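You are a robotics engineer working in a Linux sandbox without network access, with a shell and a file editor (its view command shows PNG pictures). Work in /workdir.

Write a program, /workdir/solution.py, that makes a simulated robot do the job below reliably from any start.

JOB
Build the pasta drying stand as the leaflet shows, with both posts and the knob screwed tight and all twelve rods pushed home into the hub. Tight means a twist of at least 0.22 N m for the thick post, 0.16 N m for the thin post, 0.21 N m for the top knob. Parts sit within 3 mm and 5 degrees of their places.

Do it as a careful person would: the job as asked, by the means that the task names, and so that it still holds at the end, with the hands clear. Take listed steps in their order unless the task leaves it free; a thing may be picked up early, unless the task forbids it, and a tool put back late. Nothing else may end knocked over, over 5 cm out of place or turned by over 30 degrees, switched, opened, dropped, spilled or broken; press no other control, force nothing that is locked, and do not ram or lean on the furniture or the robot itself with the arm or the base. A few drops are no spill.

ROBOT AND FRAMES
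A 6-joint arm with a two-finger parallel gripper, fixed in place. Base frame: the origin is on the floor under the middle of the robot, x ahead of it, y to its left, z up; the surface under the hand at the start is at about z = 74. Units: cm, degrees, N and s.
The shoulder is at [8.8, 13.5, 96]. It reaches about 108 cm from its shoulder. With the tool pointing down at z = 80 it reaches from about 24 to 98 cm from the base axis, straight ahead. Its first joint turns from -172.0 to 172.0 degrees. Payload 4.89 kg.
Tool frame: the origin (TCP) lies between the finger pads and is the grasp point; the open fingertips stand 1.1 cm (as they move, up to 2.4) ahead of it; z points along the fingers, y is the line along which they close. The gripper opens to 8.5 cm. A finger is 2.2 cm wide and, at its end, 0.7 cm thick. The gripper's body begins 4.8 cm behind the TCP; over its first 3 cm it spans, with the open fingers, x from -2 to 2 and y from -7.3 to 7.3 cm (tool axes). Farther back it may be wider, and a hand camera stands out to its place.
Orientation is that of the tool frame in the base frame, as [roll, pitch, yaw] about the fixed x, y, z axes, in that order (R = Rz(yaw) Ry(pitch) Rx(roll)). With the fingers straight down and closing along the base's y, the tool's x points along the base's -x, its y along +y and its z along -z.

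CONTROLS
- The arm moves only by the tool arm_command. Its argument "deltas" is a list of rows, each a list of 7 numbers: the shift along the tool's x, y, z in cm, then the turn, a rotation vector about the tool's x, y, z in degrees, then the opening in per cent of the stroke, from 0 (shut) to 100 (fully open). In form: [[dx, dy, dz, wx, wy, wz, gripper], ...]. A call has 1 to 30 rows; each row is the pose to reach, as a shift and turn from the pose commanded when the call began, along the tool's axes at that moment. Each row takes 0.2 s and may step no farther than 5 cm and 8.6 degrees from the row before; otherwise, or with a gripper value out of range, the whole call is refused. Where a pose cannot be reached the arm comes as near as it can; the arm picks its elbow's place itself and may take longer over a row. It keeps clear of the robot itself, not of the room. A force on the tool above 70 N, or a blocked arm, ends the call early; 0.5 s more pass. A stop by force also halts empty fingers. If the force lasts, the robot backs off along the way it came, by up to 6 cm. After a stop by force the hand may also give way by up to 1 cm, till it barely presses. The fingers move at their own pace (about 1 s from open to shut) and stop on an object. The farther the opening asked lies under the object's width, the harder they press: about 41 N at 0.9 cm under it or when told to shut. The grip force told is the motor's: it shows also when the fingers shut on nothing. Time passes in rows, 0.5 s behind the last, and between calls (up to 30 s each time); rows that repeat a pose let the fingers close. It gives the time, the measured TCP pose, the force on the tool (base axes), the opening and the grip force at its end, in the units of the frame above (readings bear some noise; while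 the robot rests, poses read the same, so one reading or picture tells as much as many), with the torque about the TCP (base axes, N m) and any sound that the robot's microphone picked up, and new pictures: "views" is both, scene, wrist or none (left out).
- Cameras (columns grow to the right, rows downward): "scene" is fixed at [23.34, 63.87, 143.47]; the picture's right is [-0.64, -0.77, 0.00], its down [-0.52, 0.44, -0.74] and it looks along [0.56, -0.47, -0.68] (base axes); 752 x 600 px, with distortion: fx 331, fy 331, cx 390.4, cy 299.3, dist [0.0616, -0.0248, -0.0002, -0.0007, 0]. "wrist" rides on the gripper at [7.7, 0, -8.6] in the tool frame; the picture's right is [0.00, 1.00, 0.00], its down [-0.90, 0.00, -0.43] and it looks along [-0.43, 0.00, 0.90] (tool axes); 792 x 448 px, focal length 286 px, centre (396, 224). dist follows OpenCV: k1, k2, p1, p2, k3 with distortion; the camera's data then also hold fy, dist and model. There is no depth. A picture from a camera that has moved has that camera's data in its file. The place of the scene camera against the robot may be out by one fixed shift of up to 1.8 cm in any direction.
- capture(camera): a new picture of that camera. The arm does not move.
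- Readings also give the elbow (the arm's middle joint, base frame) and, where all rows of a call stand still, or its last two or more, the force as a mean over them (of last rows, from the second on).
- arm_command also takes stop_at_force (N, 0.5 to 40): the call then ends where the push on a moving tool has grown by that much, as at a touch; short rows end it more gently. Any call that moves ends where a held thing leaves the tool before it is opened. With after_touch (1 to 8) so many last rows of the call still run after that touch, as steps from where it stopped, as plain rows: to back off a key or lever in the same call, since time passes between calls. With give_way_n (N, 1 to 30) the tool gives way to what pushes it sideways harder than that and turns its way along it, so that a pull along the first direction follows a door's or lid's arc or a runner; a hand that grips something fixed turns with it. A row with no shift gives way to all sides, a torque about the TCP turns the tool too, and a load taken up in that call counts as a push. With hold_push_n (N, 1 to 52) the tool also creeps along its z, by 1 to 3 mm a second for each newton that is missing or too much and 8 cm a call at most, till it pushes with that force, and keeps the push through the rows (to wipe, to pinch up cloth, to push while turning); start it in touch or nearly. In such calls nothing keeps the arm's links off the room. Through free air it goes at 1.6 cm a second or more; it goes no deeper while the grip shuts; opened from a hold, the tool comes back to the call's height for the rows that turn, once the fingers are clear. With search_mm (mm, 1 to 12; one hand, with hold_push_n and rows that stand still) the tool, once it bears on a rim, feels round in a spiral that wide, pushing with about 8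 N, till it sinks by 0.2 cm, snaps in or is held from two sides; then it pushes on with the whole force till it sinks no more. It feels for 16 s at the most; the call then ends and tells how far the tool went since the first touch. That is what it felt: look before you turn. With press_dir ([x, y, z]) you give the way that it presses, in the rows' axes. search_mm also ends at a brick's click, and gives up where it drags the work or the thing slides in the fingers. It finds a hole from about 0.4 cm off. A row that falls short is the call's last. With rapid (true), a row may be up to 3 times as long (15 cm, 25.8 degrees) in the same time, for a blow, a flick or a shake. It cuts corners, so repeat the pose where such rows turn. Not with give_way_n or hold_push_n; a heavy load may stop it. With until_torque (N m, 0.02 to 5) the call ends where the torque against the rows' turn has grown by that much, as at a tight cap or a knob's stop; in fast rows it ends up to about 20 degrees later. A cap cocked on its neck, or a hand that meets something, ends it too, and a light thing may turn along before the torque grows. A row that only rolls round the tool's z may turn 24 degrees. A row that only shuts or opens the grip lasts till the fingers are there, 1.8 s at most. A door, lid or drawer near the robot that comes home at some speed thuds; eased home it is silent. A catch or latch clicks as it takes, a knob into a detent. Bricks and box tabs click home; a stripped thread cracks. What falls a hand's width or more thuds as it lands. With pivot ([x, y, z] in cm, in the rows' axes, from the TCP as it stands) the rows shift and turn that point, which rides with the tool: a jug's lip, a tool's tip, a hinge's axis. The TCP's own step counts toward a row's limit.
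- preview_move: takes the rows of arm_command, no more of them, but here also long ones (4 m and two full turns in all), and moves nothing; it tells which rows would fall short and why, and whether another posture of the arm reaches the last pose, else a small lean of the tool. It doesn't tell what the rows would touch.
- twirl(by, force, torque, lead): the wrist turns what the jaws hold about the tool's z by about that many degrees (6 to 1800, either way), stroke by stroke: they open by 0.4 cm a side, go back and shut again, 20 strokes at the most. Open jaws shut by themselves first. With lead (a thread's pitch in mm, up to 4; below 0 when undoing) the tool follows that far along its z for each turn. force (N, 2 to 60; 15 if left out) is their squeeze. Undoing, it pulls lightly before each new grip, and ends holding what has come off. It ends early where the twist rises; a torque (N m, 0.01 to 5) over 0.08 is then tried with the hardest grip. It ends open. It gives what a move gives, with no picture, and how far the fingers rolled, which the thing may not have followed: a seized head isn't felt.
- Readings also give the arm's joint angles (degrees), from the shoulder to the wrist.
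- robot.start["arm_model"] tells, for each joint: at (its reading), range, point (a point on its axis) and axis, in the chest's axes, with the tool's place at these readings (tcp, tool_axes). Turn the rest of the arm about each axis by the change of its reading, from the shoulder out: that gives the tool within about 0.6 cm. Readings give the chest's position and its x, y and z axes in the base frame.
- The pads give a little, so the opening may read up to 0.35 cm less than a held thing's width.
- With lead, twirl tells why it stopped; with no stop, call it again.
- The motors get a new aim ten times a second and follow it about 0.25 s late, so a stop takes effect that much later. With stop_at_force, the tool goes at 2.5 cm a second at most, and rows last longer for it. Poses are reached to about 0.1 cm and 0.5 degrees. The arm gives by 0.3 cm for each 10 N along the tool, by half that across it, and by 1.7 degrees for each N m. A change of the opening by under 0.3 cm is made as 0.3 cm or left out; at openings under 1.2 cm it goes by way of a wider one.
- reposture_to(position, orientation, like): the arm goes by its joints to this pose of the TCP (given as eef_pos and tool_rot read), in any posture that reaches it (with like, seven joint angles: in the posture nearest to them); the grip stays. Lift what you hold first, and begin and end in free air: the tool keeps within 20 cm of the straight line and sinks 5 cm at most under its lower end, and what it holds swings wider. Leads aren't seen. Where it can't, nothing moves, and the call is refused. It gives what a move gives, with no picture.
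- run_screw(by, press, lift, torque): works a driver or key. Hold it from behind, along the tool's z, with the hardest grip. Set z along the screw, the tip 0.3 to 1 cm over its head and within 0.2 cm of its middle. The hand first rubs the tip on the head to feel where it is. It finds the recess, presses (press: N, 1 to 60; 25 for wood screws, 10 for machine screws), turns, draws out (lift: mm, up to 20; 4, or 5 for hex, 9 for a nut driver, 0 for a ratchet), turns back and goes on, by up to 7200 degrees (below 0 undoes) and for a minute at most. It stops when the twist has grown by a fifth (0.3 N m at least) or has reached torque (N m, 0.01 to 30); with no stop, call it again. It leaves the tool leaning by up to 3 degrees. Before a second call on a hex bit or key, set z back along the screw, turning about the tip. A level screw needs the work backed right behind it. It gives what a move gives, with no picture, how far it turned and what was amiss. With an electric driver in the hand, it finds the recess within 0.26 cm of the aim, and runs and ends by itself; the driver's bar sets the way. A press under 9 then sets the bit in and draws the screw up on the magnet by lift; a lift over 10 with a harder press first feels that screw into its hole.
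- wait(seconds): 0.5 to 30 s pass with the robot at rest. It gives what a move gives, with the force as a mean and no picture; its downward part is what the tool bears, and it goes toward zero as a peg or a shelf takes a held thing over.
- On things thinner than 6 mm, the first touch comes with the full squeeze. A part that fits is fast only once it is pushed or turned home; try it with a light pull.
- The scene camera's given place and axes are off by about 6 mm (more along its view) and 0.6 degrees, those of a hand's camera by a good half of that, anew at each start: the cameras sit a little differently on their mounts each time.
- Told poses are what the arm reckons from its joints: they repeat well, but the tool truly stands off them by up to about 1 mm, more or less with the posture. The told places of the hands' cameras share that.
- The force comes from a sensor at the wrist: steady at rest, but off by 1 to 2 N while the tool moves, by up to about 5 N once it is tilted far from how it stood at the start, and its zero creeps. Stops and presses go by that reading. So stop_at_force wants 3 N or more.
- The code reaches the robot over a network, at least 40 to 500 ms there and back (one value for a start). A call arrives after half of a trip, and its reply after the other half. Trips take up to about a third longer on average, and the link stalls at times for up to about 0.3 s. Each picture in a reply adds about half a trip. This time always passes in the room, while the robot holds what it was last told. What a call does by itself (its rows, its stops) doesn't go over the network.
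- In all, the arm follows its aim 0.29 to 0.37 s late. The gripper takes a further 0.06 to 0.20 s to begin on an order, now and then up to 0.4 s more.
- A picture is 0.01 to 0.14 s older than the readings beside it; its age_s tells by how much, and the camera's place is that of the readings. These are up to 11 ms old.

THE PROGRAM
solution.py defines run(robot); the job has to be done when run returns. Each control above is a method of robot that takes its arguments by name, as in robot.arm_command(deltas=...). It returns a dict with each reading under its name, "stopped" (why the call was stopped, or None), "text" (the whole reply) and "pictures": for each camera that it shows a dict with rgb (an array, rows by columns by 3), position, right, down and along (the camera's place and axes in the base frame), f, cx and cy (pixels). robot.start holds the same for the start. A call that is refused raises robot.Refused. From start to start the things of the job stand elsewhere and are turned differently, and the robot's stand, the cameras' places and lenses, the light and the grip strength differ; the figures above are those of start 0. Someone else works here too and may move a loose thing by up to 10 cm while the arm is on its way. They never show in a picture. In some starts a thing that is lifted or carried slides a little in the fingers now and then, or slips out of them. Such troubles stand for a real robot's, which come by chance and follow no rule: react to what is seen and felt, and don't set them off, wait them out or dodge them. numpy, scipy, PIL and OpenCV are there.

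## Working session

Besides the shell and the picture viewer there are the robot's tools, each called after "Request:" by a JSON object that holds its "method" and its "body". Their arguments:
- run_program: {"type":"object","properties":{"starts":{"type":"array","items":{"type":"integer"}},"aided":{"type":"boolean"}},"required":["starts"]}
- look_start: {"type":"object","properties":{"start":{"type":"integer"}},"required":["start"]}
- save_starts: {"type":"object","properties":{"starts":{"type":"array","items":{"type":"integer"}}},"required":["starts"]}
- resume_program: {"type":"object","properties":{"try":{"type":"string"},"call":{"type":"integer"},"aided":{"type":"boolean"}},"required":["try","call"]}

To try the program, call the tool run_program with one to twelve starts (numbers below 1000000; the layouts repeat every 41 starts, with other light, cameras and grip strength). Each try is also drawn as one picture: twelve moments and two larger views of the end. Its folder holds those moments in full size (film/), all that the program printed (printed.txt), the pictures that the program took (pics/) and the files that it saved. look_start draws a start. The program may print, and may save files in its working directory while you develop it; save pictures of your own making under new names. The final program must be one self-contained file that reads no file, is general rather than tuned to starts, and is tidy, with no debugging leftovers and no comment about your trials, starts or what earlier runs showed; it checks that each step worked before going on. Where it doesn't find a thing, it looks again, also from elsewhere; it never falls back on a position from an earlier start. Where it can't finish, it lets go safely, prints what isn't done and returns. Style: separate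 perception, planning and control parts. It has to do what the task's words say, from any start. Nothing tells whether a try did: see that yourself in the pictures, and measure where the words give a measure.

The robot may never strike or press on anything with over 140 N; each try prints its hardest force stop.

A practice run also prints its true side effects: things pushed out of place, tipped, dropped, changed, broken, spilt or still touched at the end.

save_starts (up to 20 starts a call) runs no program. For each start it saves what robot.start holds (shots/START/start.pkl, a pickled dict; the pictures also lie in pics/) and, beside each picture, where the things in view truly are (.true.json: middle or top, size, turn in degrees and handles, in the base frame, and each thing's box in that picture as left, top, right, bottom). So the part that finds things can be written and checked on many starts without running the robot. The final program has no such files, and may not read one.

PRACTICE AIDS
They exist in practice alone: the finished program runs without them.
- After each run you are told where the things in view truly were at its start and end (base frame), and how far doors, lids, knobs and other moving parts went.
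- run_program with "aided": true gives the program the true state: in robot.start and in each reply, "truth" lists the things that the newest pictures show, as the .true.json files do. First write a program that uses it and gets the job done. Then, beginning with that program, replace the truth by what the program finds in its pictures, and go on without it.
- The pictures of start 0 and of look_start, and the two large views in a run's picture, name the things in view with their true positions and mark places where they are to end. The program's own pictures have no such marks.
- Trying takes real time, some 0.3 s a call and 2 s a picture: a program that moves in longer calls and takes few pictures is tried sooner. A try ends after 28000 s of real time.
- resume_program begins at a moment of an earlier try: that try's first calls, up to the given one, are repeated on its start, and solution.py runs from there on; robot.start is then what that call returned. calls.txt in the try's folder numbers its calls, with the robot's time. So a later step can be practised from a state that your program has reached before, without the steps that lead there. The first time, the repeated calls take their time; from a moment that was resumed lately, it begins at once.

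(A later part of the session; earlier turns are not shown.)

Request:
{"method": "run_program", "body": {"starts": [10,14,1,6,21,26,33,37]}}

```text
start 10: the program ran to its end; ended at 1227 s after 487 calls; force stops 0; side effects: none; picture: runs/044_start10/film.png
truly, at the start (base frame, cm): marble foot middle [66.6, -32.9, 76.2], turned -160.0 degrees; flour dish middle [102.3, -21.9, 75.2], turned -81.0 degrees; rod hub middle [53.6, -70.6, 75.8], turned 100.0 degrees; brass collar middle [77.9, -53.1, 74.5], turned 103.0 degrees; drying rod middle [86.1, 2.6, 76.1], turned -11.0 degrees; drying rod middle [85.5, -0.5, 76.1], turned -11.0 degrees; drying rod middle [84.9, -3.7, 76.1], turned -11.0 degrees; drying rod middle [84.3, -6.8, 76.1], turned -11.0 degrees; drying rod middle [83.6, -9.9, 76.1], turned -11.0 degrees; drying rod middle [83.0, -13.1, 76.1], turned -11.0 degrees; drying rod middle [47.6, -40.4, 76.1], turned -31.0 degrees; drying rod middle [45.9, -43.2, 76.1], turned -31.0 degrees; drying rod middle [44.3, -45.9, 76.1], turned -31.0 degrees; drying rod middle [42.6, -48.7, 76.1], turned -31.0 degrees; drying rod middle [41.0, -51.4, 76.1], turned -31.0 degrees; drying rod middle [39.3, -54.1, 76.1], turned -31.0 degrees
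truly, at the end (base frame, cm): marble foot middle [66.6, -32.9, 76.2], turned -160.0 degrees; flour dish middle [66.6, -33.0, 77.4], turned -102.0 degrees; rod hub middle [66.5, -39.3, 80.6], turned -131.0 degrees; brass collar middle [78.1, -53.2, 74.5], turned 105.0 degrees; drying rod middle [86.1, 2.6, 76.1], turned -11.0 degrees; drying rod middle [85.5, -0.5, 76.1], turned -11.0 degrees; drying rod middle [84.9, -3.7, 76.1], turned -11.0 degrees; drying rod middle [84.3, -6.8, 76.1], turned -11.0 degrees; drying rod middle [83.6, -9.9, 76.1], turned -11.0 degrees; drying rod middle [83.0, -13.1, 76.1], turned -11.0 degrees; drying rod middle [47.6, -40.4, 76.1], turned -31.0 degrees; drying rod middle [45.9, -43.2, 76.1], turned -31.0 degrees; drying rod middle [44.3, -45.9, 76.1], turned -31.0 degrees; drying rod middle [42.6, -48.7, 76.1], turned -31.0 degrees; drying rod middle [41.0, -51.4, 76.1], turned -31.0 degrees; drying rod middle [39.3, -54.1, 76.1], turned -31.0 degrees
Trying again: practice drop of the flour dish.
Trying again: practice drop of the thick post.
The thick post is tight at 0.32 N m.
Trying again: practice drop of the thin post.
The thin post is tight at 0.25 N m.
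Trying again: practice drop of the rod hub.
Trying again: the rod hub does not stay put.
Trying again: the rod hub does not stay put.
Trying again: the rod hub does not stay put.
Trying again: the rod hub does not stay put.
Trying again: the rod hub does not stay put.
Not finished (a step failed again and again). Left to do: rod hub not on, brass collar not on, top knob not on, 12 rods not home.

start 14: the program ran to its end; ended at 1179 s after 479 calls; force stops 0; side effects: none; picture: runs/044_start14/film.png
truly, at the start (base frame, cm): marble foot middle [69.0, -24.5, 76.2], turned -36.0 degrees; flour dish middle [99.0, -15.0, 75.2], turned -147.0 degrees; rod hub middle [53.4, -65.9, 75.8], turned 155.0 degrees; brass collar middle [63.8, -5.9, 74.5], turned -61.0 degrees; drying rod middle [86.0, 17.5, 76.1], turned -54.0 degrees; drying rod middle [83.4, 15.7, 76.1], turned -54.0 degrees; drying rod middle [80.8, 13.8, 76.1], turned -54.0 degrees; drying rod middle [78.2, 11.9, 76.1], turned -54.0 degrees; drying rod middle [75.6, 10.0, 76.1], turned -54.0 degrees; drying rod middle [73.0, 8.1, 76.1], turned -54.0 degrees; drying rod middle [45.4, -21.8, 76.1], turned -52.0 degrees; drying rod middle [42.9, -23.8, 76.1], turned -52.0 degrees; drying rod middle [40.4, -25.8, 76.1], turned -52.0 degrees; drying rod middle [37.9, -27.7, 76.1], turned -52.0 degrees; drying rod middle [35.3, -29.7, 76.1], turned -52.0 degrees; drying rod middle [32.8, -31.7, 76.1], turned -52.0 degrees
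truly, at the end (base frame, cm): marble foot middle [69.1, -24.4, 76.2], turned -36.0 degrees; flour dish middle [69.0, -24.4, 77.4], turned -148.0 degrees; rod hub middle [69.0, -24.4, 95.9], turned -127.0 degrees; brass collar middle [69.1, -24.4, 98.2], turned -93.0 degrees; drying rod middle [86.0, 17.5, 76.1], turned -54.0 degrees; drying rod middle [83.4, 15.7, 76.1], turned -54.0 degrees; drying rod middle [80.8, 13.8, 76.1], turned -54.0 degrees; drying rod middle [78.2, 11.9, 76.1], turned -54.0 degrees; drying rod middle [75.6, 10.0, 76.1], turned -54.0 degrees; drying rod middle [73.0, 8.1, 76.1], turned -54.0 degrees; drying rod middle [45.4, -21.8, 76.1], turned -52.0 degrees; drying rod middle [42.9, -23.8, 76.1], turned -52.0 degrees; drying rod middle [40.4, -25.8, 76.1], turned -52.0 degrees; drying rod middle [37.9, -27.7, 76.1], turned -52.0 degrees; drying rod middle [35.3, -29.7, 76.1], turned -52.0 degrees; drying rod middle [32.8, -31.7, 76.1], turned -52.0 degrees
Trying again: the flour dish is not between the fingers.
Trying again: practice drop of the flour dish.
Trying again: practice drop of the thick post.
Trying again: the thick post is not in the hand.
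The thick post is tight at 0.35 N m.
Trying again: practice drop of the thin post.
The thin post is tight at 0.24 N m.
Trying again: practice drop of the rod hub.
Trying again: practice drop of the brass collar.
Trying again: practice drop of the top knob.
The top knob is tight at 0.36 N m.
Not finished (practice ends). Left to do: 12 rods not home.

start 1: the program ran to its end; ended at 651 s after 298 calls; force stops 0; side effects: none; picture: runs/044_start1/film.png
truly, at the start (base frame, cm): marble foot middle [68.0, -30.7, 76.2], turned 36.0 degrees; flour dish middle [91.5, -8.5, 75.2], turned -148.0 degrees; rod hub middle [48.0, -59.2, 75.8], turned -69.0 degrees; brass collar middle [70.6, -48.0, 74.5], turned 46.0 degrees; drying rod middle [80.2, 9.0, 76.1], turned -50.0 degrees; drying rod middle [77.7, 6.9, 76.1], turned -50.0 degrees; drying rod middle [75.2, 4.9, 76.1], turned -50.0 degrees; drying rod middle [72.8, 2.8, 76.1], turned -50.0 degrees; drying rod middle [70.3, 0.8, 76.1], turned -50.0 degrees; drying rod middle [67.8, -1.2, 76.1], turned -50.0 degrees; drying rod middle [44.3, -38.6, 76.1], turned -70.0 degrees; drying rod middle [41.3, -39.7, 76.1], turned -70.0 degrees; drying rod middle [38.3, -40.8, 76.1], turned -70.0 degrees; drying rod middle [35.3, -41.9, 76.1], turned -70.0 degrees; drying rod middle [32.3, -43.0, 76.1], turned -70.0 degrees; drying rod middle [29.3, -44.1, 76.1], turned -70.0 degrees
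truly, at the end (base frame, cm): 
Trying again: practice drop of the flour dish.
Trying again: practice drop of the thick post.
The thick post is tight at 0.36 N m.
Trying again: practice drop of the thin post.
The thin post is tight at 0.27 N m.
Trying again: the rod hub is not between the fingers.
Trying again: practice drop of the rod hub.
Not finished (the rod hub was not found). Left to do: rod hub not on, brass collar not on, top knob not on, 12 rods not home.

start 6: the program ran to its end; ended at 721 s after 286 calls; force stops 0; side effects: none; picture: runs/044_start6/film.png
truly, at the start (base frame, cm): marble foot middle [42.9, -19.8, 76.2], turned -51.0 degrees; flour dish middle [89.7, -12.7, 75.2], turned -45.0 degrees; rod hub middle [33.6, -74.4, 75.8], turned 49.0 degrees; brass collar middle [65.6, -33.3, 74.5], turned -7.0 degrees; drying rod middle [77.5, 9.2, 76.1], turned -79.0 degrees; drying rod middle [74.4, 8.6, 76.1], turned -79.0 degrees; drying rod middle [71.2, 8.0, 76.1], turned -79.0 degrees; drying rod middle [68.1, 7.4, 76.1], turned -79.0 degrees; drying rod middle [65.0, 6.8, 76.1], turned -79.0 degrees; drying rod middle [61.8, 6.1, 76.1], turned -79.0 degrees; drying rod middle [38.1, -40.9, 76.1], turned -41.0 degrees; drying rod middle [36.0, -43.3, 76.1], turned -41.0 degrees; drying rod middle [33.9, -45.8, 76.1], turned -41.0 degrees; drying rod middle [31.8, -48.2, 76.1], turned -41.0 degrees; drying rod middle [29.6, -50.6, 76.1], turned -41.0 degrees; drying rod middle [27.5, -53.0, 76.1], turned -41.0 degrees
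truly, at the end (base frame, cm): marble foot middle [42.9, -19.8, 76.2], turned -51.0 degrees; flour dish middle [42.9, -19.8, 77.4], turned -82.0 degrees; rod hub middle [42.9, -19.7, 95.9], turned 63.0 degrees; brass collar middle [65.6, -33.3, 74.5], turned -7.0 degrees; drying rod middle [77.5, 9.2, 76.1], turned -79.0 degrees; drying rod middle [74.4, 8.6, 76.1], turned -79.0 degrees; drying rod middle [71.2, 8.0, 76.1], turned -79.0 degrees; drying rod middle [68.1, 7.4, 76.1], turned -79.0 degrees; drying rod middle [65.0, 6.8, 76.1], turned -79.0 degrees; drying rod middle [61.8, 6.1, 76.1], turned -79.0 degrees; drying rod middle [38.1, -40.9, 76.1], turned -41.0 degrees; drying rod middle [36.0, -43.3, 76.1], turned -41.0 degrees; drying rod middle [33.9, -45.8, 76.1], turned -41.0 degrees; drying rod middle [31.8, -48.2, 76.1], turned -41.0 degrees; drying rod middle [29.6, -50.6, 76.1], turned -41.0 degrees; drying rod middle [27.5, -53.0, 76.1], turned -41.0 degrees
Trying again: practice drop of the flour dish.
Trying again: practice drop of the thick post.
Trying again: the thick post is not between the fingers.
Trying again: the thick post is not between the fingers.
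The thick post is tight at 0.31 N m.
Trying again: practice drop of the thin post.
The thin post is tight at 0.26 N m.
Trying again: practice drop of the rod hub.
Not finished (the rod hub was not found). Left to do: rod hub not on, brass collar not on, top knob not on, 12 rods not home.

start 21: the program ran to its end; ended at 1093 s after 467 calls; force stops 0; side effects: none; picture: runs/044_start21/film.png
truly, at the start (base frame, cm): marble foot middle [46.5, -15.4, 76.2], turned -110.0 degrees; flour dish middle [79.4, -16.1, 75.2], turned -147.0 degrees; rod hub middle [48.5, -61.5, 75.8], turned 80.0 degrees; brass collar middle [92.3, -10.4, 74.5], turned 56.0 degrees; drying rod middle [75.6, 12.5, 76.1], turned -32.0 degrees; drying rod middle [73.9, 9.8, 76.1], turned -32.0 degrees; drying rod middle [72.2, 7.1, 76.1], turned -32.0 degrees; drying rod middle [70.5, 4.4, 76.1], turned -32.0 degrees; drying rod middle [68.8, 1.7, 76.1], turned -32.0 degrees; drying rod middle [67.1, -1.0, 76.1], turned -32.0 degrees; drying rod middle [33.0, -32.3, 76.1], turned -31.0 degrees; drying rod middle [31.4, -35.1, 76.1], turned -31.0 degrees; drying rod middle [29.7, -37.8, 76.1], turned -31.0 degrees; drying rod middle [28.1, -40.6, 76.1], turned -31.0 degrees; drying rod middle [26.4, -43.3, 76.1], turned -31.0 degrees; drying rod middle [24.8, -46.1, 76.1], turned -31.0 degrees
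truly, at the end (base frame, cm): marble foot middle [46.5, -15.4, 76.2], turned -114.0 degrees; flour dish middle [46.6, -15.4, 77.4], turned -170.0 degrees; rod hub middle [46.5, -15.4, 95.9], turned 105.0 degrees; brass collar middle [46.4, -15.4, 98.2], turned 128.0 degrees; drying rod middle [75.6, 12.5, 76.1], turned -32.0 degrees; drying rod middle [73.9, 9.8, 76.1], turned -32.0 degrees; drying rod middle [72.2, 7.1, 76.1], turned -32.0 degrees; drying rod middle [70.5, 4.4, 76.1], turned -32.0 degrees; drying rod middle [68.8, 1.7, 76.1], turned -32.0 degrees; drying rod middle [67.1, -1.0, 76.1], turned -32.0 degrees; drying rod middle [33.0, -32.3, 76.1], turned -31.0 degrees; drying rod middle [31.4, -35.1, 76.1], turned -31.0 degrees; drying rod middle [29.7, -37.8, 76.1], turned -31.0 degrees; drying rod middle [28.1, -40.6, 76.1], turned -31.0 degrees; drying rod middle [26.4, -43.3, 76.1], turned -31.0 degrees; drying rod middle [24.8, -46.1, 76.1], turned -31.0 degrees
Trying again: practice drop of the flour dish.
Trying again: practice drop of the thick post.
The thick post is tight at 0.48 N m.
Trying again: practice drop of the thin post.
The thin post is tight at 0.35 N m.
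Trying again: practice drop of the rod hub.
Trying again: practice drop of the brass collar.
Trying again: practice drop of the top knob.
The top knob is tight at 0.38 N m.
Not finished (practice ends). Left to do: 12 rods not home.

start 26: the program ran to its end; ended at 112 s after 42 calls; force stops 0; side effects: none; picture: runs/044_start26/film.png
truly, at the start (base frame, cm): marble foot middle [69.0, -29.9, 76.2], turned -55.0 degrees; flour dish middle [99.9, -8.8, 75.2], turned -57.0 degrees; rod hub middle [71.2, -58.0, 75.8], turned 126.0 degrees; brass collar middle [61.4, -13.3, 74.5], turned -157.0 degrees; drying rod middle [89.1, 6.8, 76.1], turned -52.0 degrees; drying rod middle [86.6, 4.8, 76.1], turned -52.0 degrees; drying rod middle [84.0, 2.9, 76.1], turned -52.0 degrees; drying rod middle [81.5, 0.9, 76.1], turned -52.0 degrees; drying rod middle [79.0, -1.1, 76.1], turned -52.0 degrees; drying rod middle [76.5, -3.1, 76.1], turned -52.0 degrees; drying rod middle [45.1, -35.3, 76.1], turned -51.0 degrees; drying rod middle [42.6, -37.3, 76.1], turned -51.0 degrees; drying rod middle [40.1, -39.3, 76.1], turned -51.0 degrees; drying rod middle [37.6, -41.3, 76.1], turned -51.0 degrees; drying rod middle [35.1, -43.3, 76.1], turned -51.0 degrees; drying rod middle [32.6, -45.3, 76.1], turned -51.0 degrees
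truly, at the end (base frame, cm): marble foot middle [69.0, -29.9, 76.2], turned -55.0 degrees; flour dish middle [100.0, -8.8, 75.2], turned -51.0 degrees; rod hub middle [71.2, -58.0, 75.8], turned 126.0 degrees; brass collar middle [61.4, -13.3, 74.5], turned -157.0 degrees; drying rod middle [89.1, 6.8, 76.1], turned -52.0 degrees; drying rod middle [86.6, 4.8, 76.1], turned -52.0 degrees; drying rod middle [84.0, 2.9, 76.1], turned -52.0 degrees; drying rod middle [81.5, 0.9, 76.1], turned -52.0 degrees; drying rod middle [79.0, -1.1, 76.1], turned -52.0 degrees; drying rod middle [76.5, -3.1, 76.1], turned -52.0 degrees; drying rod middle [45.1, -35.3, 76.1], turned -51.0 degrees; drying rod middle [42.6, -37.3, 76.1], turned -51.0 degrees; drying rod middle [40.1, -39.3, 76.1], turned -51.0 degrees; drying rod middle [37.6, -41.3, 76.1], turned -51.0 degrees; drying rod middle [35.1, -43.3, 76.1], turned -51.0 degrees; drying rod middle [32.6, -45.3, 76.1], turned -51.0 degrees
Not finished ('NoneType' object has no attribute 'shifted'). Left to do: flour dish not on, thick post not on, thin post not on, rod hub not on, brass collar not on, top knob not on, 12 rods not home.

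start 33: the program ran to its end; ended at 947 s after 457 calls; force stops 0; side effects: none; picture: runs/044_start33/film.png
truly, at the start (base frame, cm): marble foot middle [71.8, -27.8, 76.2], turned -154.0 degrees; flour dish middle [99.1, -21.0, 75.2], turned -137.0 degrees; rod hub middle [50.0, -65.1, 75.8], turned -85.0 degrees; brass collar middle [76.3, -9.9, 74.5], turned 119.0 degrees; drying rod middle [95.4, 5.8, 76.1], turned -48.0 degrees; drying rod middle [93.0, 3.7, 76.1], turned -48.0 degrees; drying rod middle [90.6, 1.5, 76.1], turned -48.0 degrees; drying rod middle [88.2, -0.6, 76.1], turned -48.0 degrees; drying rod middle [85.8, -2.7, 76.1], turned -48.0 degrees; drying rod middle [83.4, -4.9, 76.1], turned -48.0 degrees; drying rod middle [46.6, -30.4, 76.1], turned -46.0 degrees; drying rod middle [44.4, -32.6, 76.1], turned -46.0 degrees; drying rod middle [42.1, -34.9, 76.1], turned -46.0 degrees; drying rod middle [39.8, -37.1, 76.1], turned -46.0 degrees; drying rod middle [37.5, -39.3, 76.1], turned -46.0 degrees; drying rod middle [35.2, -41.6, 76.1], turned -46.0 degrees
truly, at the end (base frame, cm): marble foot middle [71.8, -27.8, 76.2], turned -154.0 degrees; flour dish middle [71.8, -27.7, 77.4], turned -154.0 degrees; rod hub middle [50.0, -65.1, 75.8], turned -85.0 degrees; brass collar middle [76.3, -9.9, 74.5], turned 119.0 degrees; drying rod middle [95.4, 5.8, 76.1], turned -48.0 degrees; drying rod middle [93.0, 3.7, 76.1], turned -48.0 degrees; drying rod middle [90.6, 1.5, 76.1], turned -48.0 degrees; drying rod middle [88.2, -0.6, 76.1], turned -48.0 degrees; drying rod middle [85.8, -2.7, 76.1], turned -48.0 degrees; drying rod middle [83.4, -4.9, 76.1], turned -48.0 degrees; drying rod middle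 [46.5, -30.4, 76.1], turned -46.0 degrees; drying rod middle [44.3, -32.6, 76.1], turned -46.0 degrees; drying rod middle [42.0, -34.9, 76.1], turned -46.0 degrees; drying rod middle [39.7, -37.1, 76.1], turned -46.0 degrees; drying rod middle [37.4, -39.3, 76.1], turned -46.0 degrees; drying rod middle [35.1, -41.6, 76.1], turned -46.0 degrees
Trying again: practice drop of the flour dish.
Trying again: practice drop of the thick post.
The thick post is tight at 0.30 N m.
Trying again: practice drop of the thin post.
Trying again: the thin post does not stay put.
Trying again: the thin post does not stay put.
Trying again: the thin post does not stay put.
Trying again: the thin post does not stay put.
Trying again: the thin post does not stay put.
Not finished (a step failed again and again). Left to do: thin post not on, rod hub not on, brass collar not on, top knob not on, 12 rods not home.

start 37: the program ran to its end; ended at 694 s after 360 calls; force stops 0; side effects: none; picture: runs/044_start37/film.png
truly, at the start (base frame, cm): marble foot middle [73.0, -15.3, 76.2], turned -59.0 degrees; flour dish middle [109.2, -15.5, 75.2], turned -138.0 degrees; rod hub middle [60.7, -70.8, 75.8], turned 91.0 degrees; brass collar middle [103.2, -28.5, 74.5], turned 4.0 degrees; drying rod middle [99.3, 11.3, 76.1], turned -45.0 degrees; drying rod middle [97.1, 9.1, 76.1], turned -45.0 degrees; drying rod middle [94.8, 6.8, 76.1], turned -45.0 degrees; drying rod middle [92.5, 4.5, 76.1], turned -45.0 degrees; drying rod middle [90.3, 2.3, 76.1], turned -45.0 degrees; drying rod middle [88.0, 0.0, 76.1], turned -45.0 degrees; drying rod middle [44.8, -33.7, 76.1], turned -13.0 degrees; drying rod middle [44.1, -36.8, 76.1], turned -13.0 degrees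; drying rod middle [43.3, -40.0, 76.1], turned -13.0 degrees; drying rod middle [42.6, -43.1, 76.1], turned -13.0 degrees; drying rod middle [41.9, -46.2, 76.1], turned -13.0 degrees; drying rod middle [41.1, -49.3, 76.1], turned -13.0 degrees
truly, at the end (base frame, cm): marble foot middle [72.9, -15.2, 76.2], turned -60.0 degrees; flour dish middle [72.9, -15.3, 77.4], turned -141.0 degrees; rod hub middle [73.0, -15.3, 95.9], turned 136.0 degrees; brass collar middle [72.9, -15.2, 98.2], turned -2.0 degrees; drying rod middle [99.3, 11.3, 76.1], turned -45.0 degrees; drying rod middle [97.1, 9.1, 76.1], turned -45.0 degrees; drying rod middle [94.8, 6.8, 76.1], turned -45.0 degrees; drying rod middle [92.5, 4.5, 76.1], turned -45.0 degrees; drying rod middle [90.3, 2.3, 76.1], turned -45.0 degrees; drying rod middle [88.0, 0.0, 76.1], turned -45.0 degrees; drying rod middle [44.8, -33.7, 76.1], turned -13.0 degrees; drying rod middle [44.1, -36.8, 76.1], turned -13.0 degrees; drying rod middle [43.3, -40.0, 76.1], turned -13.0 degrees; drying rod middle [42.6, -43.1, 76.1], turned -13.0 degrees; drying rod middle [41.9, -46.2, 76.1], turned -13.0 degrees; drying rod middle [41.1, -49.3, 76.1], turned -13.0 degrees
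Trying again: practice drop of the flour dish.
Trying again: practice drop of the thick post.
The thick post is tight at 0.35 N m.
Trying again: practice drop of the thin post.
The thin post is tight at 0.24 N m.
Trying again: practice drop of the rod hub.
Trying again: practice drop of the brass collar.
Trying again: practice drop of the top knob.
The top knob is tight at 0.27 N m.
Not finished (practice ends). Left to do: 12 rods not home.
```

```bash
cd /workdir; cat build.sh drop.sh; wc -l src/*.py; ls runs | tail -12; cat dev/drop.py; cat dev/hook.py
```

```text
#!/bin/bash
cd /workdir; cat src/[0-9]*.py > solution.py
if [ "$1" != final ]; then cat dev/hook.py >> solution.py; echo "_STOP='$1'" >> solution.py; fi
python3 -m py_compile solution.py
#!/bin/bash
cd /workdir; ./build.sh all; cat dev/drop.py >> solution.py; echo "_PARTS='$1'; _ROUNDS=($2); _LAST=$3" >> solution.py; python3 -m py_compile solution.py
  149 src/00_head.py
  164 src/10_parts.py
  509 src/20_perception.py
  405 src/30_planning.py
  142 src/40_control.py
  758 src/50_job.py
 2127 total
043_start23
043_start29
043_start3
043_start34
044_start1
044_start10
044_start14
044_start21
044_start26
044_start33
044_start37
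044_start6


# ---- practice only: drop parts near the stand
_rng=np.random.default_rng(int(time.time()*1000)%2**31); _dropped={}
_hover=Builder.hover
def hover(self,target,lead):
    part=target.part; n=len(self.scene.filled); key=(part.name,n)
    if lead is not LIFT and key not in _dropped and part.name in _PARTS and (part is not ROD or n in _ROUNDS):
        _dropped[key]=1; pose=self.placing(target,lead); goal=pose.shifted(lead)
        corners=route(self.arm.aim,goal,self.arm.width,self.scene.solids(),self.load.now); poses=[]
        for a,b in zip([self.arm.aim,*corners],corners): poses+=between(a,b,3.5)
        near=[i for i,p in enumerate(poses) if norm(flat(self.load.now.moved(p).centre-self.scene.foot))<(15 if part is not ROD else 18)]
        i=int(_rng.choice(near)); self.arm.follow(poses[:i+1]); t=self.load.now.moved(self.arm.pose)
        self.arm.grip(self.arm.width+1.2); self.arm.send(np.zeros((5,6))); self.arm.grip(0)
        _log('## drop',part.name,_f(t.centre-self.scene.foot),_f(t.axis)); raise Mishap('practice drop of the '+part.name)
    return _hover(self,target,lead)
Builder.hover=hover
_seek=Builder.seek
def seek(self,*a):
    t0=time.process_time(); t=_seek(self,*a); _log('## found',t.part.name,_f(t.centre-self.scene.foot),_f(t.axis),'cpu %.0f'%(time.process_time()-t0)); return t
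Builder.seek=seek
_fill=Builder.fill
def fill(self,count):
    if count>_LAST: raise Stuck('practice ends')
    return _fill(self,count)
Builder.fill=fill
_lost=[]
_all=Scene.all
Scene.all=lambda self,part:[t for t in _all(self,part) if all(t.apart(o)>3 and t.apart(o.reversed())>3 for o in _lost)]
_persist=Builder.persist
def persist(self,step,*a):
    while True:
        try: return _persist(self,step,*a)
        except Stuck as e:
            if step.__name__!='fill' or 'practice' in str(e): raise
            _log('## GAVE UP',e); self.let_go(); _lost.extend(t for t in self.scene.all(ROD) if not self.scene.in_rest(t))
            if not self.scene.all(ROD): raise
Builder.persist=persist


# ---- development instrumentation
import pickle, time, traceback
def _f(v): return np.array2string(np.asarray(v,float),precision=2,suppress_small=True,separator=',').replace(' ','')
_LOG=open('log.txt','w'); _N=[0]; _T={}
def _log(*a): print(*a,file=_LOG,flush=True)
_send=Arm.send
def _s(self,rows,**o):
    r=_send(self,rows,**o); l=self.reply; _N[0]+=1
    extra=[x for x in l['text'].split('\n') if not x.startswith('stopped') and x.split(':')[0] not in('clock','eef_pos','tool_rot','force','torque','grip_width','grasp_force','joint angles','elbow','chest position','chest axes',"joints allow a turn about the tool's z of",'mean force','stopped','truth') and x]
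    who=[f.name for f in traceback.extract_stack()[-6:-1] if f.name not in('follow','w','_s','persist')]
    _log(' c%d t%.0f'%(_N[0],l['clock']),'/'.join(who[-2:]),len(rows),_f(l['eef_pos']),'e',_f(self.pose.p-self.aim.p),'er',_f(turn_vector((self.aim.inverse()@self.pose).R).round(1)),'q7 %.0f'%l['joint angles'][6],'F',_f(l['force']),'Tz',l['torque'][2],'w',l['grip_width'],l['grasp_force'],(l['stopped'] or '')[:48],str(extra)[:260] if extra else '')
    return r
Arm.send=_s
_look=Arm.look; _V=[]
def _l(self):
    v=_look(self); _V.append((self.reply['clock'],v.told.p,v.told.R,v.tool.p,v.tool.R,self.width)); pickle.dump(_V,open('views.pkl','wb')); _log(' look',len(_V)-1); return v
Arm.look=_l
_fit=fit
def fit(views,thing,slack,solids=(),frame=None,reach=0.8):
    t,s=_fit(views,thing,slack,solids,frame,reach); who=traceback.extract_stack()[-2].name
    if who not in('<listcomp>','<genexpr>','find_parts'): _log('  fit',who,thing.part.name,_f(t.centre),'d',_f(t.centre-thing.centre),'ang %.1f sup %.2f'%(angle(t.axis,thing.axis),s))
    return t,s
def _wrap(name):
    f=getattr(Builder,name)
    def w(self,*a,**k):
        _log('>>',name,*[getattr(x,'name',None) or getattr(getattr(x,'part',None),'name','') for x in a]); t0=time.process_time()
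        try: r=f(self,*a,**k)
        except (Mishap,Stuck) as e: _log('!!',name,e); raise
        if name=='survey':
            s=self.scene; _log('cal',_f(self.camera.error),'foot',_f(s.foot),'cpu %.0f'%(time.process_time()-t0)); [_log('   ',t.part.name,_f(t.centre),_f(t.axis)) for t in s.loose if t.part is not ROD]; _log('    rods',len(s.all(ROD)))
            pickle.dump(dict(foot=s.foot,table=(s.table.p,s.table.R),fixed=[(x.pose.p,x.pose.R,x.half,x.round) for x in s.fixed],loose=[(t.part.name,t.base,t.axis) for t in s.loose],error=self.camera.error,tint=self.camera.tint),open('scene.pkl','wb'))
            if _STOP=='survey': raise Stuck('dev stop %d'%len(s.loose))
        if name=='check_load': _log('  load',_f(self.load.now.base),_f(self.load.now.axis),'agr %.2f %.2f'%(self.load.agreement,held_agreement(a[0],self.load.taken)),'slid %.2f'%self.load.now.apart(self.load.taken))
        if name=='measure_holes': _log('  phase %.2f'%self.scene.phase,_f(self.scene.foot))
        return r
    setattr(Builder,name,w)
for _n in ('survey','seek','take','shift','press_in','put_on','screw','tighten','measure_holes','insert_rod','recover','check_load','inspect','locate_stand','check_rods','put_back','withdraw'): _wrap(_n)
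_fm=fit_mounted
def fit_mounted(views,place,solids):
    t,s=_fm(views,place,solids)
    if place.part is ROD: _log('  rodend az %.0f ex %.2f yaw %.1f droop %.1f sup %.2f'%(azimuth(place.axis),(t.at(15)-place.at(15))@place.axis,wrap(azimuth(t.axis)-azimuth(place.axis)),np.degrees(t.axis[2]),s))
    else: _log('  seat',place.part.name,_f(t.base-place.base),'sup %.2f'%s)
    return t,s
_ph=Builder.push_home
def push_home(self,home,out,u):
    r=_ph(self,home,out,u); d=self.arm.pose.p-home.p; _log('  push az %.0f bank %.0f front %.0f'%(azimuth(out),np.degrees(np.arcsin(home.R[2,1])),home.R[:,0]@out),r,_f([d@out,d@np.cross(Z,out),d[2]])); return r
Builder.push_home=push_home
_fl=fit_loose
def fit_loose(view,guess,solids):
    t,s=_fl(view,guess,solids); _log('  loose',traceback.extract_stack()[-2].name,guess.part.name,_f(t.centre),'d',_f(t.centre-guess.centre),'ang %.1f sup %.2f agr %.2f'%(angle(t.axis,guess.axis),s,agreement(view,t,solids))); return t,s
_ho=hole_offset
def hole_offset(*a):
    r=_ho(*a); _log('  hole',r if r is None else '%.2f'%r); return r
_run=run
def run(robot):
    try: _run(robot)
    except Exception: _log(traceback.format_exc()); print(traceback.format_exc()[-600:])
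    pickle.dump(_V,open('views.pkl','wb')); _log('cpu',time.process_time())
```

```bash
cd /workdir; cat src/00_head.py src/10_parts.py
```

```text
"""Builds the pasta drying stand with one arm and its wrist camera.

Sections: geometry, parts, perception, planning, control, job.
Units are cm, degrees, N and N m; places are in the robot's base frame.
"""
from copy import copy
from dataclasses import dataclass, replace
from functools import partial
from itertools import product

import cv2
import numpy as np
from scipy.ndimage import gaussian_filter1d, map_coordinates
from scipy.spatial import KDTree
from scipy.spatial.transform import Rotation

# =============================================================================
# Geometry
# =============================================================================

X, Y, Z = np.eye(3)
norm = np.linalg.norm


def unit(v):
    return v / np.maximum(norm(v, axis=-1, keepdims=True), 1e-9)


def dot(a, b):
    return np.sum(a * b, axis=-1)


def flat(v):
    """The horizontal part of a vector."""
    return v * [1, 1, 0]


def heading(degrees):
    """Horizontal unit vectors at the given azimuths."""
    a = np.radians(degrees)
    return np.stack([np.cos(a), np.sin(a), np.zeros_like(a)], axis=-1)


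def azimuth(v):
    return np.degrees(np.arctan2(v[..., 1], v[..., 0]))


def wrap(degrees):
    return (degrees + 180) % 360 - 180


def angle(a, b):
    return np.degrees(np.arccos(np.clip(dot(unit(a), unit(b)), -1, 1)))


def turn(vector):
    """Rotation matrix of a rotation vector in degrees."""
    return Rotation.from_rotvec(np.asarray(vector, float), degrees=True).as_matrix()


def turn_vector(matrix):
    return Rotation.from_matrix(matrix).as_rotvec(degrees=True)


def swing(a, b):
    """The smallest rotation that takes direction a to direction b."""
    return turn(unit(np.cross(a, b)) * angle(a, b))


def across(axis):
    """Two unit vectors at right angles to an axis and to each other."""
    u = unit(np.cross(axis, np.where(abs(axis[..., 2:]) < 0.9, Z, X)))
    return u, np.cross(axis, u)


@dataclass(frozen=True, eq=False)
class Pose:
    p: np.ndarray
    R: np.ndarray

    def __matmul__(self, other):
        return Pose(self.world(other.p), self.R @ other.R)

    def world(self, points):
        return points @ self.R.T + self.p

    def local(self, points):
        return (points - self.p) @ self.R

    def inverse(self):
        return Pose(-self.p @ self.R, self.R.T)

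    def shifted(self, by):
        return Pose(self.p + by, self.R)


def small_motion(x):
    """The pose of a shift and a rotation vector."""
    return Pose(x[:3], turn(x[3:]))


def pointing_down(yaw, lean=0.0):
    """Tool orientation whose -x heads along yaw, the fingers leaning that way by lean."""
    return turn(Z * yaw) @ turn(-Y * lean) @ np.diag([-1.0, 1.0, -1.0])


@dataclass(frozen=True, eq=False)
class Solid:
    """A box, or a cylinder about its own z, given by its middle and half sizes."""
    pose: Pose
    half: np.ndarray
    round: bool = False
    bore: float = 0.0     # the inner radius of a ring, or half the gap along x between two slabs

    def coordinates(self, points):
        """The x, y and z of points in the solid's frame, along the first axis."""
        return np.tensordot(self.pose.R, points - self.pose.p, (0, -1))

    def distance(self, points):
        x, y, z = abs(self.coordinates(points))
        spans = (np.sqrt(x * x + y * y), z) if self.round else (x, y, z)
        q = np.array([span - half for span, half in zip(spans, self.half[-len(spans):])])
        if self.bore:
            q[0] = np.maximum(q[0], self.bore - spans[0])
        return np.sqrt(np.sum(np.maximum(q, 0) ** 2, axis=0)) + np.minimum(q.max(axis=0), 0)

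    def hides(self, eye, points):
        """Whether the line of sight from the eye to each of a list of points passes through the solid."""
        start, half = self.coordinates(eye)[:, None], self.half[:, None] - 0.04
        way = self.coordinates(points) - start + 1e-9
        middle, span = -start / way, abs(half / way)
        enter, leave = (middle - span).max(axis=0), (middle + span).min(axis=0)
        if self.round:
            a, b = way[0] ** 2 + way[1] ** 2, way[0] * start[0] + way[1] * start[1]
            root = np.sqrt(np.maximum(b * b - a * (start[0] ** 2 + start[1] ** 2 - half[0] ** 2), 0))
            enter, leave = np.maximum(enter, (-b - root) / a), np.minimum(leave, (root - b) / a)
        return np.maximum(enter, 0) < np.minimum(leave, 1)


def box(frame, x, y, z):
    """A box spanning the given ranges in a frame."""
    spans = np.array([x, y, z], float)
    return Solid(Pose(frame.world(spans.mean(axis=1)), frame.R), abs(np.diff(spans)[:, 0]) / 2)


def upright(place, yaw=0.0):
    return Pose(np.asarray(place, float), turn(Z * yaw))


# =============================================================================
# Parts
# =============================================================================

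TABLE = 74.0
TABLE_SIZE = (72.0, 130.0)
STUD_RADIUS = 0.4
PITCH = 0.125
RODS = 12


@dataclass(frozen=True, eq=False)
class Part:
    """A turned part. Heights count from its bottom face along its axis."""
    name: str
    colour: str
    lumps: tuple          # convex profiles of (height, radius), the main body first
    seat: float = 0.0     # where the next part rests on it
    stud: float = 0.0     # where its stud ends
    hole: tuple = ()      # (height, radius) of a bore seen from above
    twist: float = 0.0    # the torque at which it counts as tight
    thread: float = 0.0   # how far it sinks as it is screwed down
    count: int = 1

    @property
    def length(self):
        return self.lumps[0][-1][0]

    @property
    def radius(self):
        return max(r for _, r in self.lumps[0])

    def rise(self, axis):
        """How high the main body's middle is over its lowest point, with the axis in a given direction."""
        return self.radius * norm(flat(axis)) + self.length / 2 * abs(axis[2])


FOOT = Part("marble foot", "white", (((0, 9.5), (2.0, 9.5), (2.2, 9.3)),), seat=2.2, stud=4.4)
DISH = Part("flour dish", "blue", (((0, 6.95), (2.4, 7.47)),), seat=0.4, hole=(0.4, 0.46))
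THICK = Part("thick post", "walnut", (((0, 1.8), (9.0, 1.8)),), seat=9.0, stud=10.8, twist=0.22, thread=0.5)
THIN = Part("thin post", "wood", (((0, 1.4), (8.5, 1.4)),), seat=8.5, stud=14.7, twist=0.16, thread=0.5)
HUB = Part("rod hub", "wood", (((0, 4.93), (2.4, 4.93)), ((2.4, 2.0), (3.6, 2.0))),
           seat=3.6, hole=(3.6, 0.45))
COLLAR = Part("brass collar", "brass", (((0, 1.4), (1.0, 1.4)),), seat=1.0)
KNOB = Part("top knob", "red", (((0, 1.57), (2.4, 1.63), (2.75, 1.53), (3.05, 1.22), (3.3, 0.7), (3.4, 0.1)),),
            twist=0.21, thread=0.75)
ROD = Part("drying rod", "beige", (((0, 0.5), (15.0, 0.5)),), count=RODS)
STACK = (FOOT, DISH, THICK, THIN, HUB, COLLAR, KNOB)

DISH_SLOPE = 12.5        # of its wall, from upright
DISH_INSIDE = 6.6        # its inner radius
ROD_FACET = 22.5         # a rod that is rolled by other than whole facets settles askew in its hole
REST_HEIGHT = 2.1        # a rod's axis over the table while it lies in its rest
REST_DEPTH = 1.5         # and over the rest's bottom
REST_RAILS = (4.4, 5.6)  # the rails' inner and outer faces from the rest's middle
HOLE_HEIGHT = 1.2        # the hub's side holes over its bottom face
HOLE_BOTTOM = 2.6        # their inner ends from the hub's axis
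HOLE_RADIUS = 0.57
HOLE_DEPTH = HUB.radius - HOLE_BOTTOM
STROKE = 8.5             # the gripper's full opening
PADS = Pose(Z * 1.3, np.eye(3))     # where the pads bear on a part, in the tool frame
LEAFLET_WIDTH, LEAFLET_SLANT, LEAFLET_LEAN, LEAFLET_DEPTH = 42.0, 30.6, 30.0, 19.3


def level(part):
    """The height of a part's bottom face in the finished stand."""
    return TABLE + sum(p.seat for p in STACK[:STACK.index(part)])


def stud_end(part):
    """The height of the stud's end over which a part goes."""
    return max(level(below) + below.stud for below in STACK[:STACK.index(part)])


@dataclass(frozen=True, eq=False)
class Thing:
    """A part at a place: the middle of its bottom face and the direction of its axis."""
    part: Part
    base: np.ndarray
    axis: np.ndarray

    @staticmethod
    def about(part, centre, axis):
        return Thing(part, centre - axis * part.length / 2, axis)

    @property
    def centre(self):
        return self.at(self.part.length / 2)

    @property
    def frame(self):
        return Pose(self.base, np.column_stack([*across(self.axis), self.axis]))

    @property
    def lying(self):
        return self.part is ROD or abs(self.axis[2]) < 0.6

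    @property
    def overturned(self):
        return self.part is HUB and self.axis[2] < 0

    def at(self, height):
        return self.base + self.axis * height

    def moved(self, pose):
        return Thing(self.part, pose.world(self.base), pose.R @ self.axis)

    def slid(self, by):
        return replace(self, base=self.at(by))

    def reversed(self):
        return Thing.about(self.part, self.centre, -self.axis)

    def apart(self, other):
        """The greater of the distances between the two things' ends."""
        return max(norm(self.at(h) - other.at(h)) for h in (0, self.part.length))

    def shell(self):
        """Points spread over the surface."""
        circle = heading(np.arange(0, 360, 15 if self.part.radius > 3 else 60))
        return np.vstack([s.pose.world(circle * s.half[0] + Z * h) for s in self.solids()
                          for h in np.linspace(-s.half[2], s.half[2], int(s.half[2]) + 2)])

    def solids(self):
        spans = [(lump[0][0], lump[-1][0], max(r for _, r in lump)) for lump in self.part.lumps]
        if self.part.stud:
            spans.append((self.part.length, self.part.stud, STUD_RADIUS))
        R = self.frame.R
        return [Solid(Pose(self.at((low + high) / 2), R), np.array([r, r, (high - low) / 2]), True)
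                for low, high, r in spans]


def solids_of(things):
    return [solid for thing in things for solid in thing.solids()]


def obstacles_of(things):
    """The solids of things, with the dish's inside left free."""
    return [replace(solid, bore=DISH_INSIDE * (thing.part is DISH)) for thing in things for solid in thing.solids()]


def fingertip(opening):
    """How far the fingertips stand ahead of the TCP."""
    return 2.4 - 1.3 * (opening / STROKE) ** 2.5


def finger_boxes(opening):
    """Spans (x, y, z) in the tool frame of the pads, the fingers' backs and their links."""
    y, tip = opening / 2, fingertip(opening)
    side = [((-1.12, 1.12), (y, y + 0.75), (tip - 3.9, tip)),
            ((-1.12, 1.12), (y + 0.6, y + 1.5), (tip - 5.0, tip - 1.9)),
            ((-1.6, 1.6), (y + 0.1, min(y + 4.7, 7.3)), (tip - 8.5, tip - 4.6))]
    return side + [(x, (-far, -near), z) for x, (near, far), z in side]


def leaflet_solids(frame):
    """The sheet and its back leg; the frame lies on the sheet's lower edge, x pointing back."""
    width = (-LEAFLET_WIDTH / 2, LEAFLET_WIDTH / 2)
    sheet = frame @ Pose(np.zeros(3), turn(Y * LEAFLET_LEAN))
    ridge = frame.local(sheet.world(Z * LEAFLET_SLANT))
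    return [box(sheet, (0, 3), width, (0, LEAFLET_SLANT - 0.5)),
            box(frame, (ridge[0] - 0.5, LEAFLET_DEPTH), width, (0, ridge[2]))]
```

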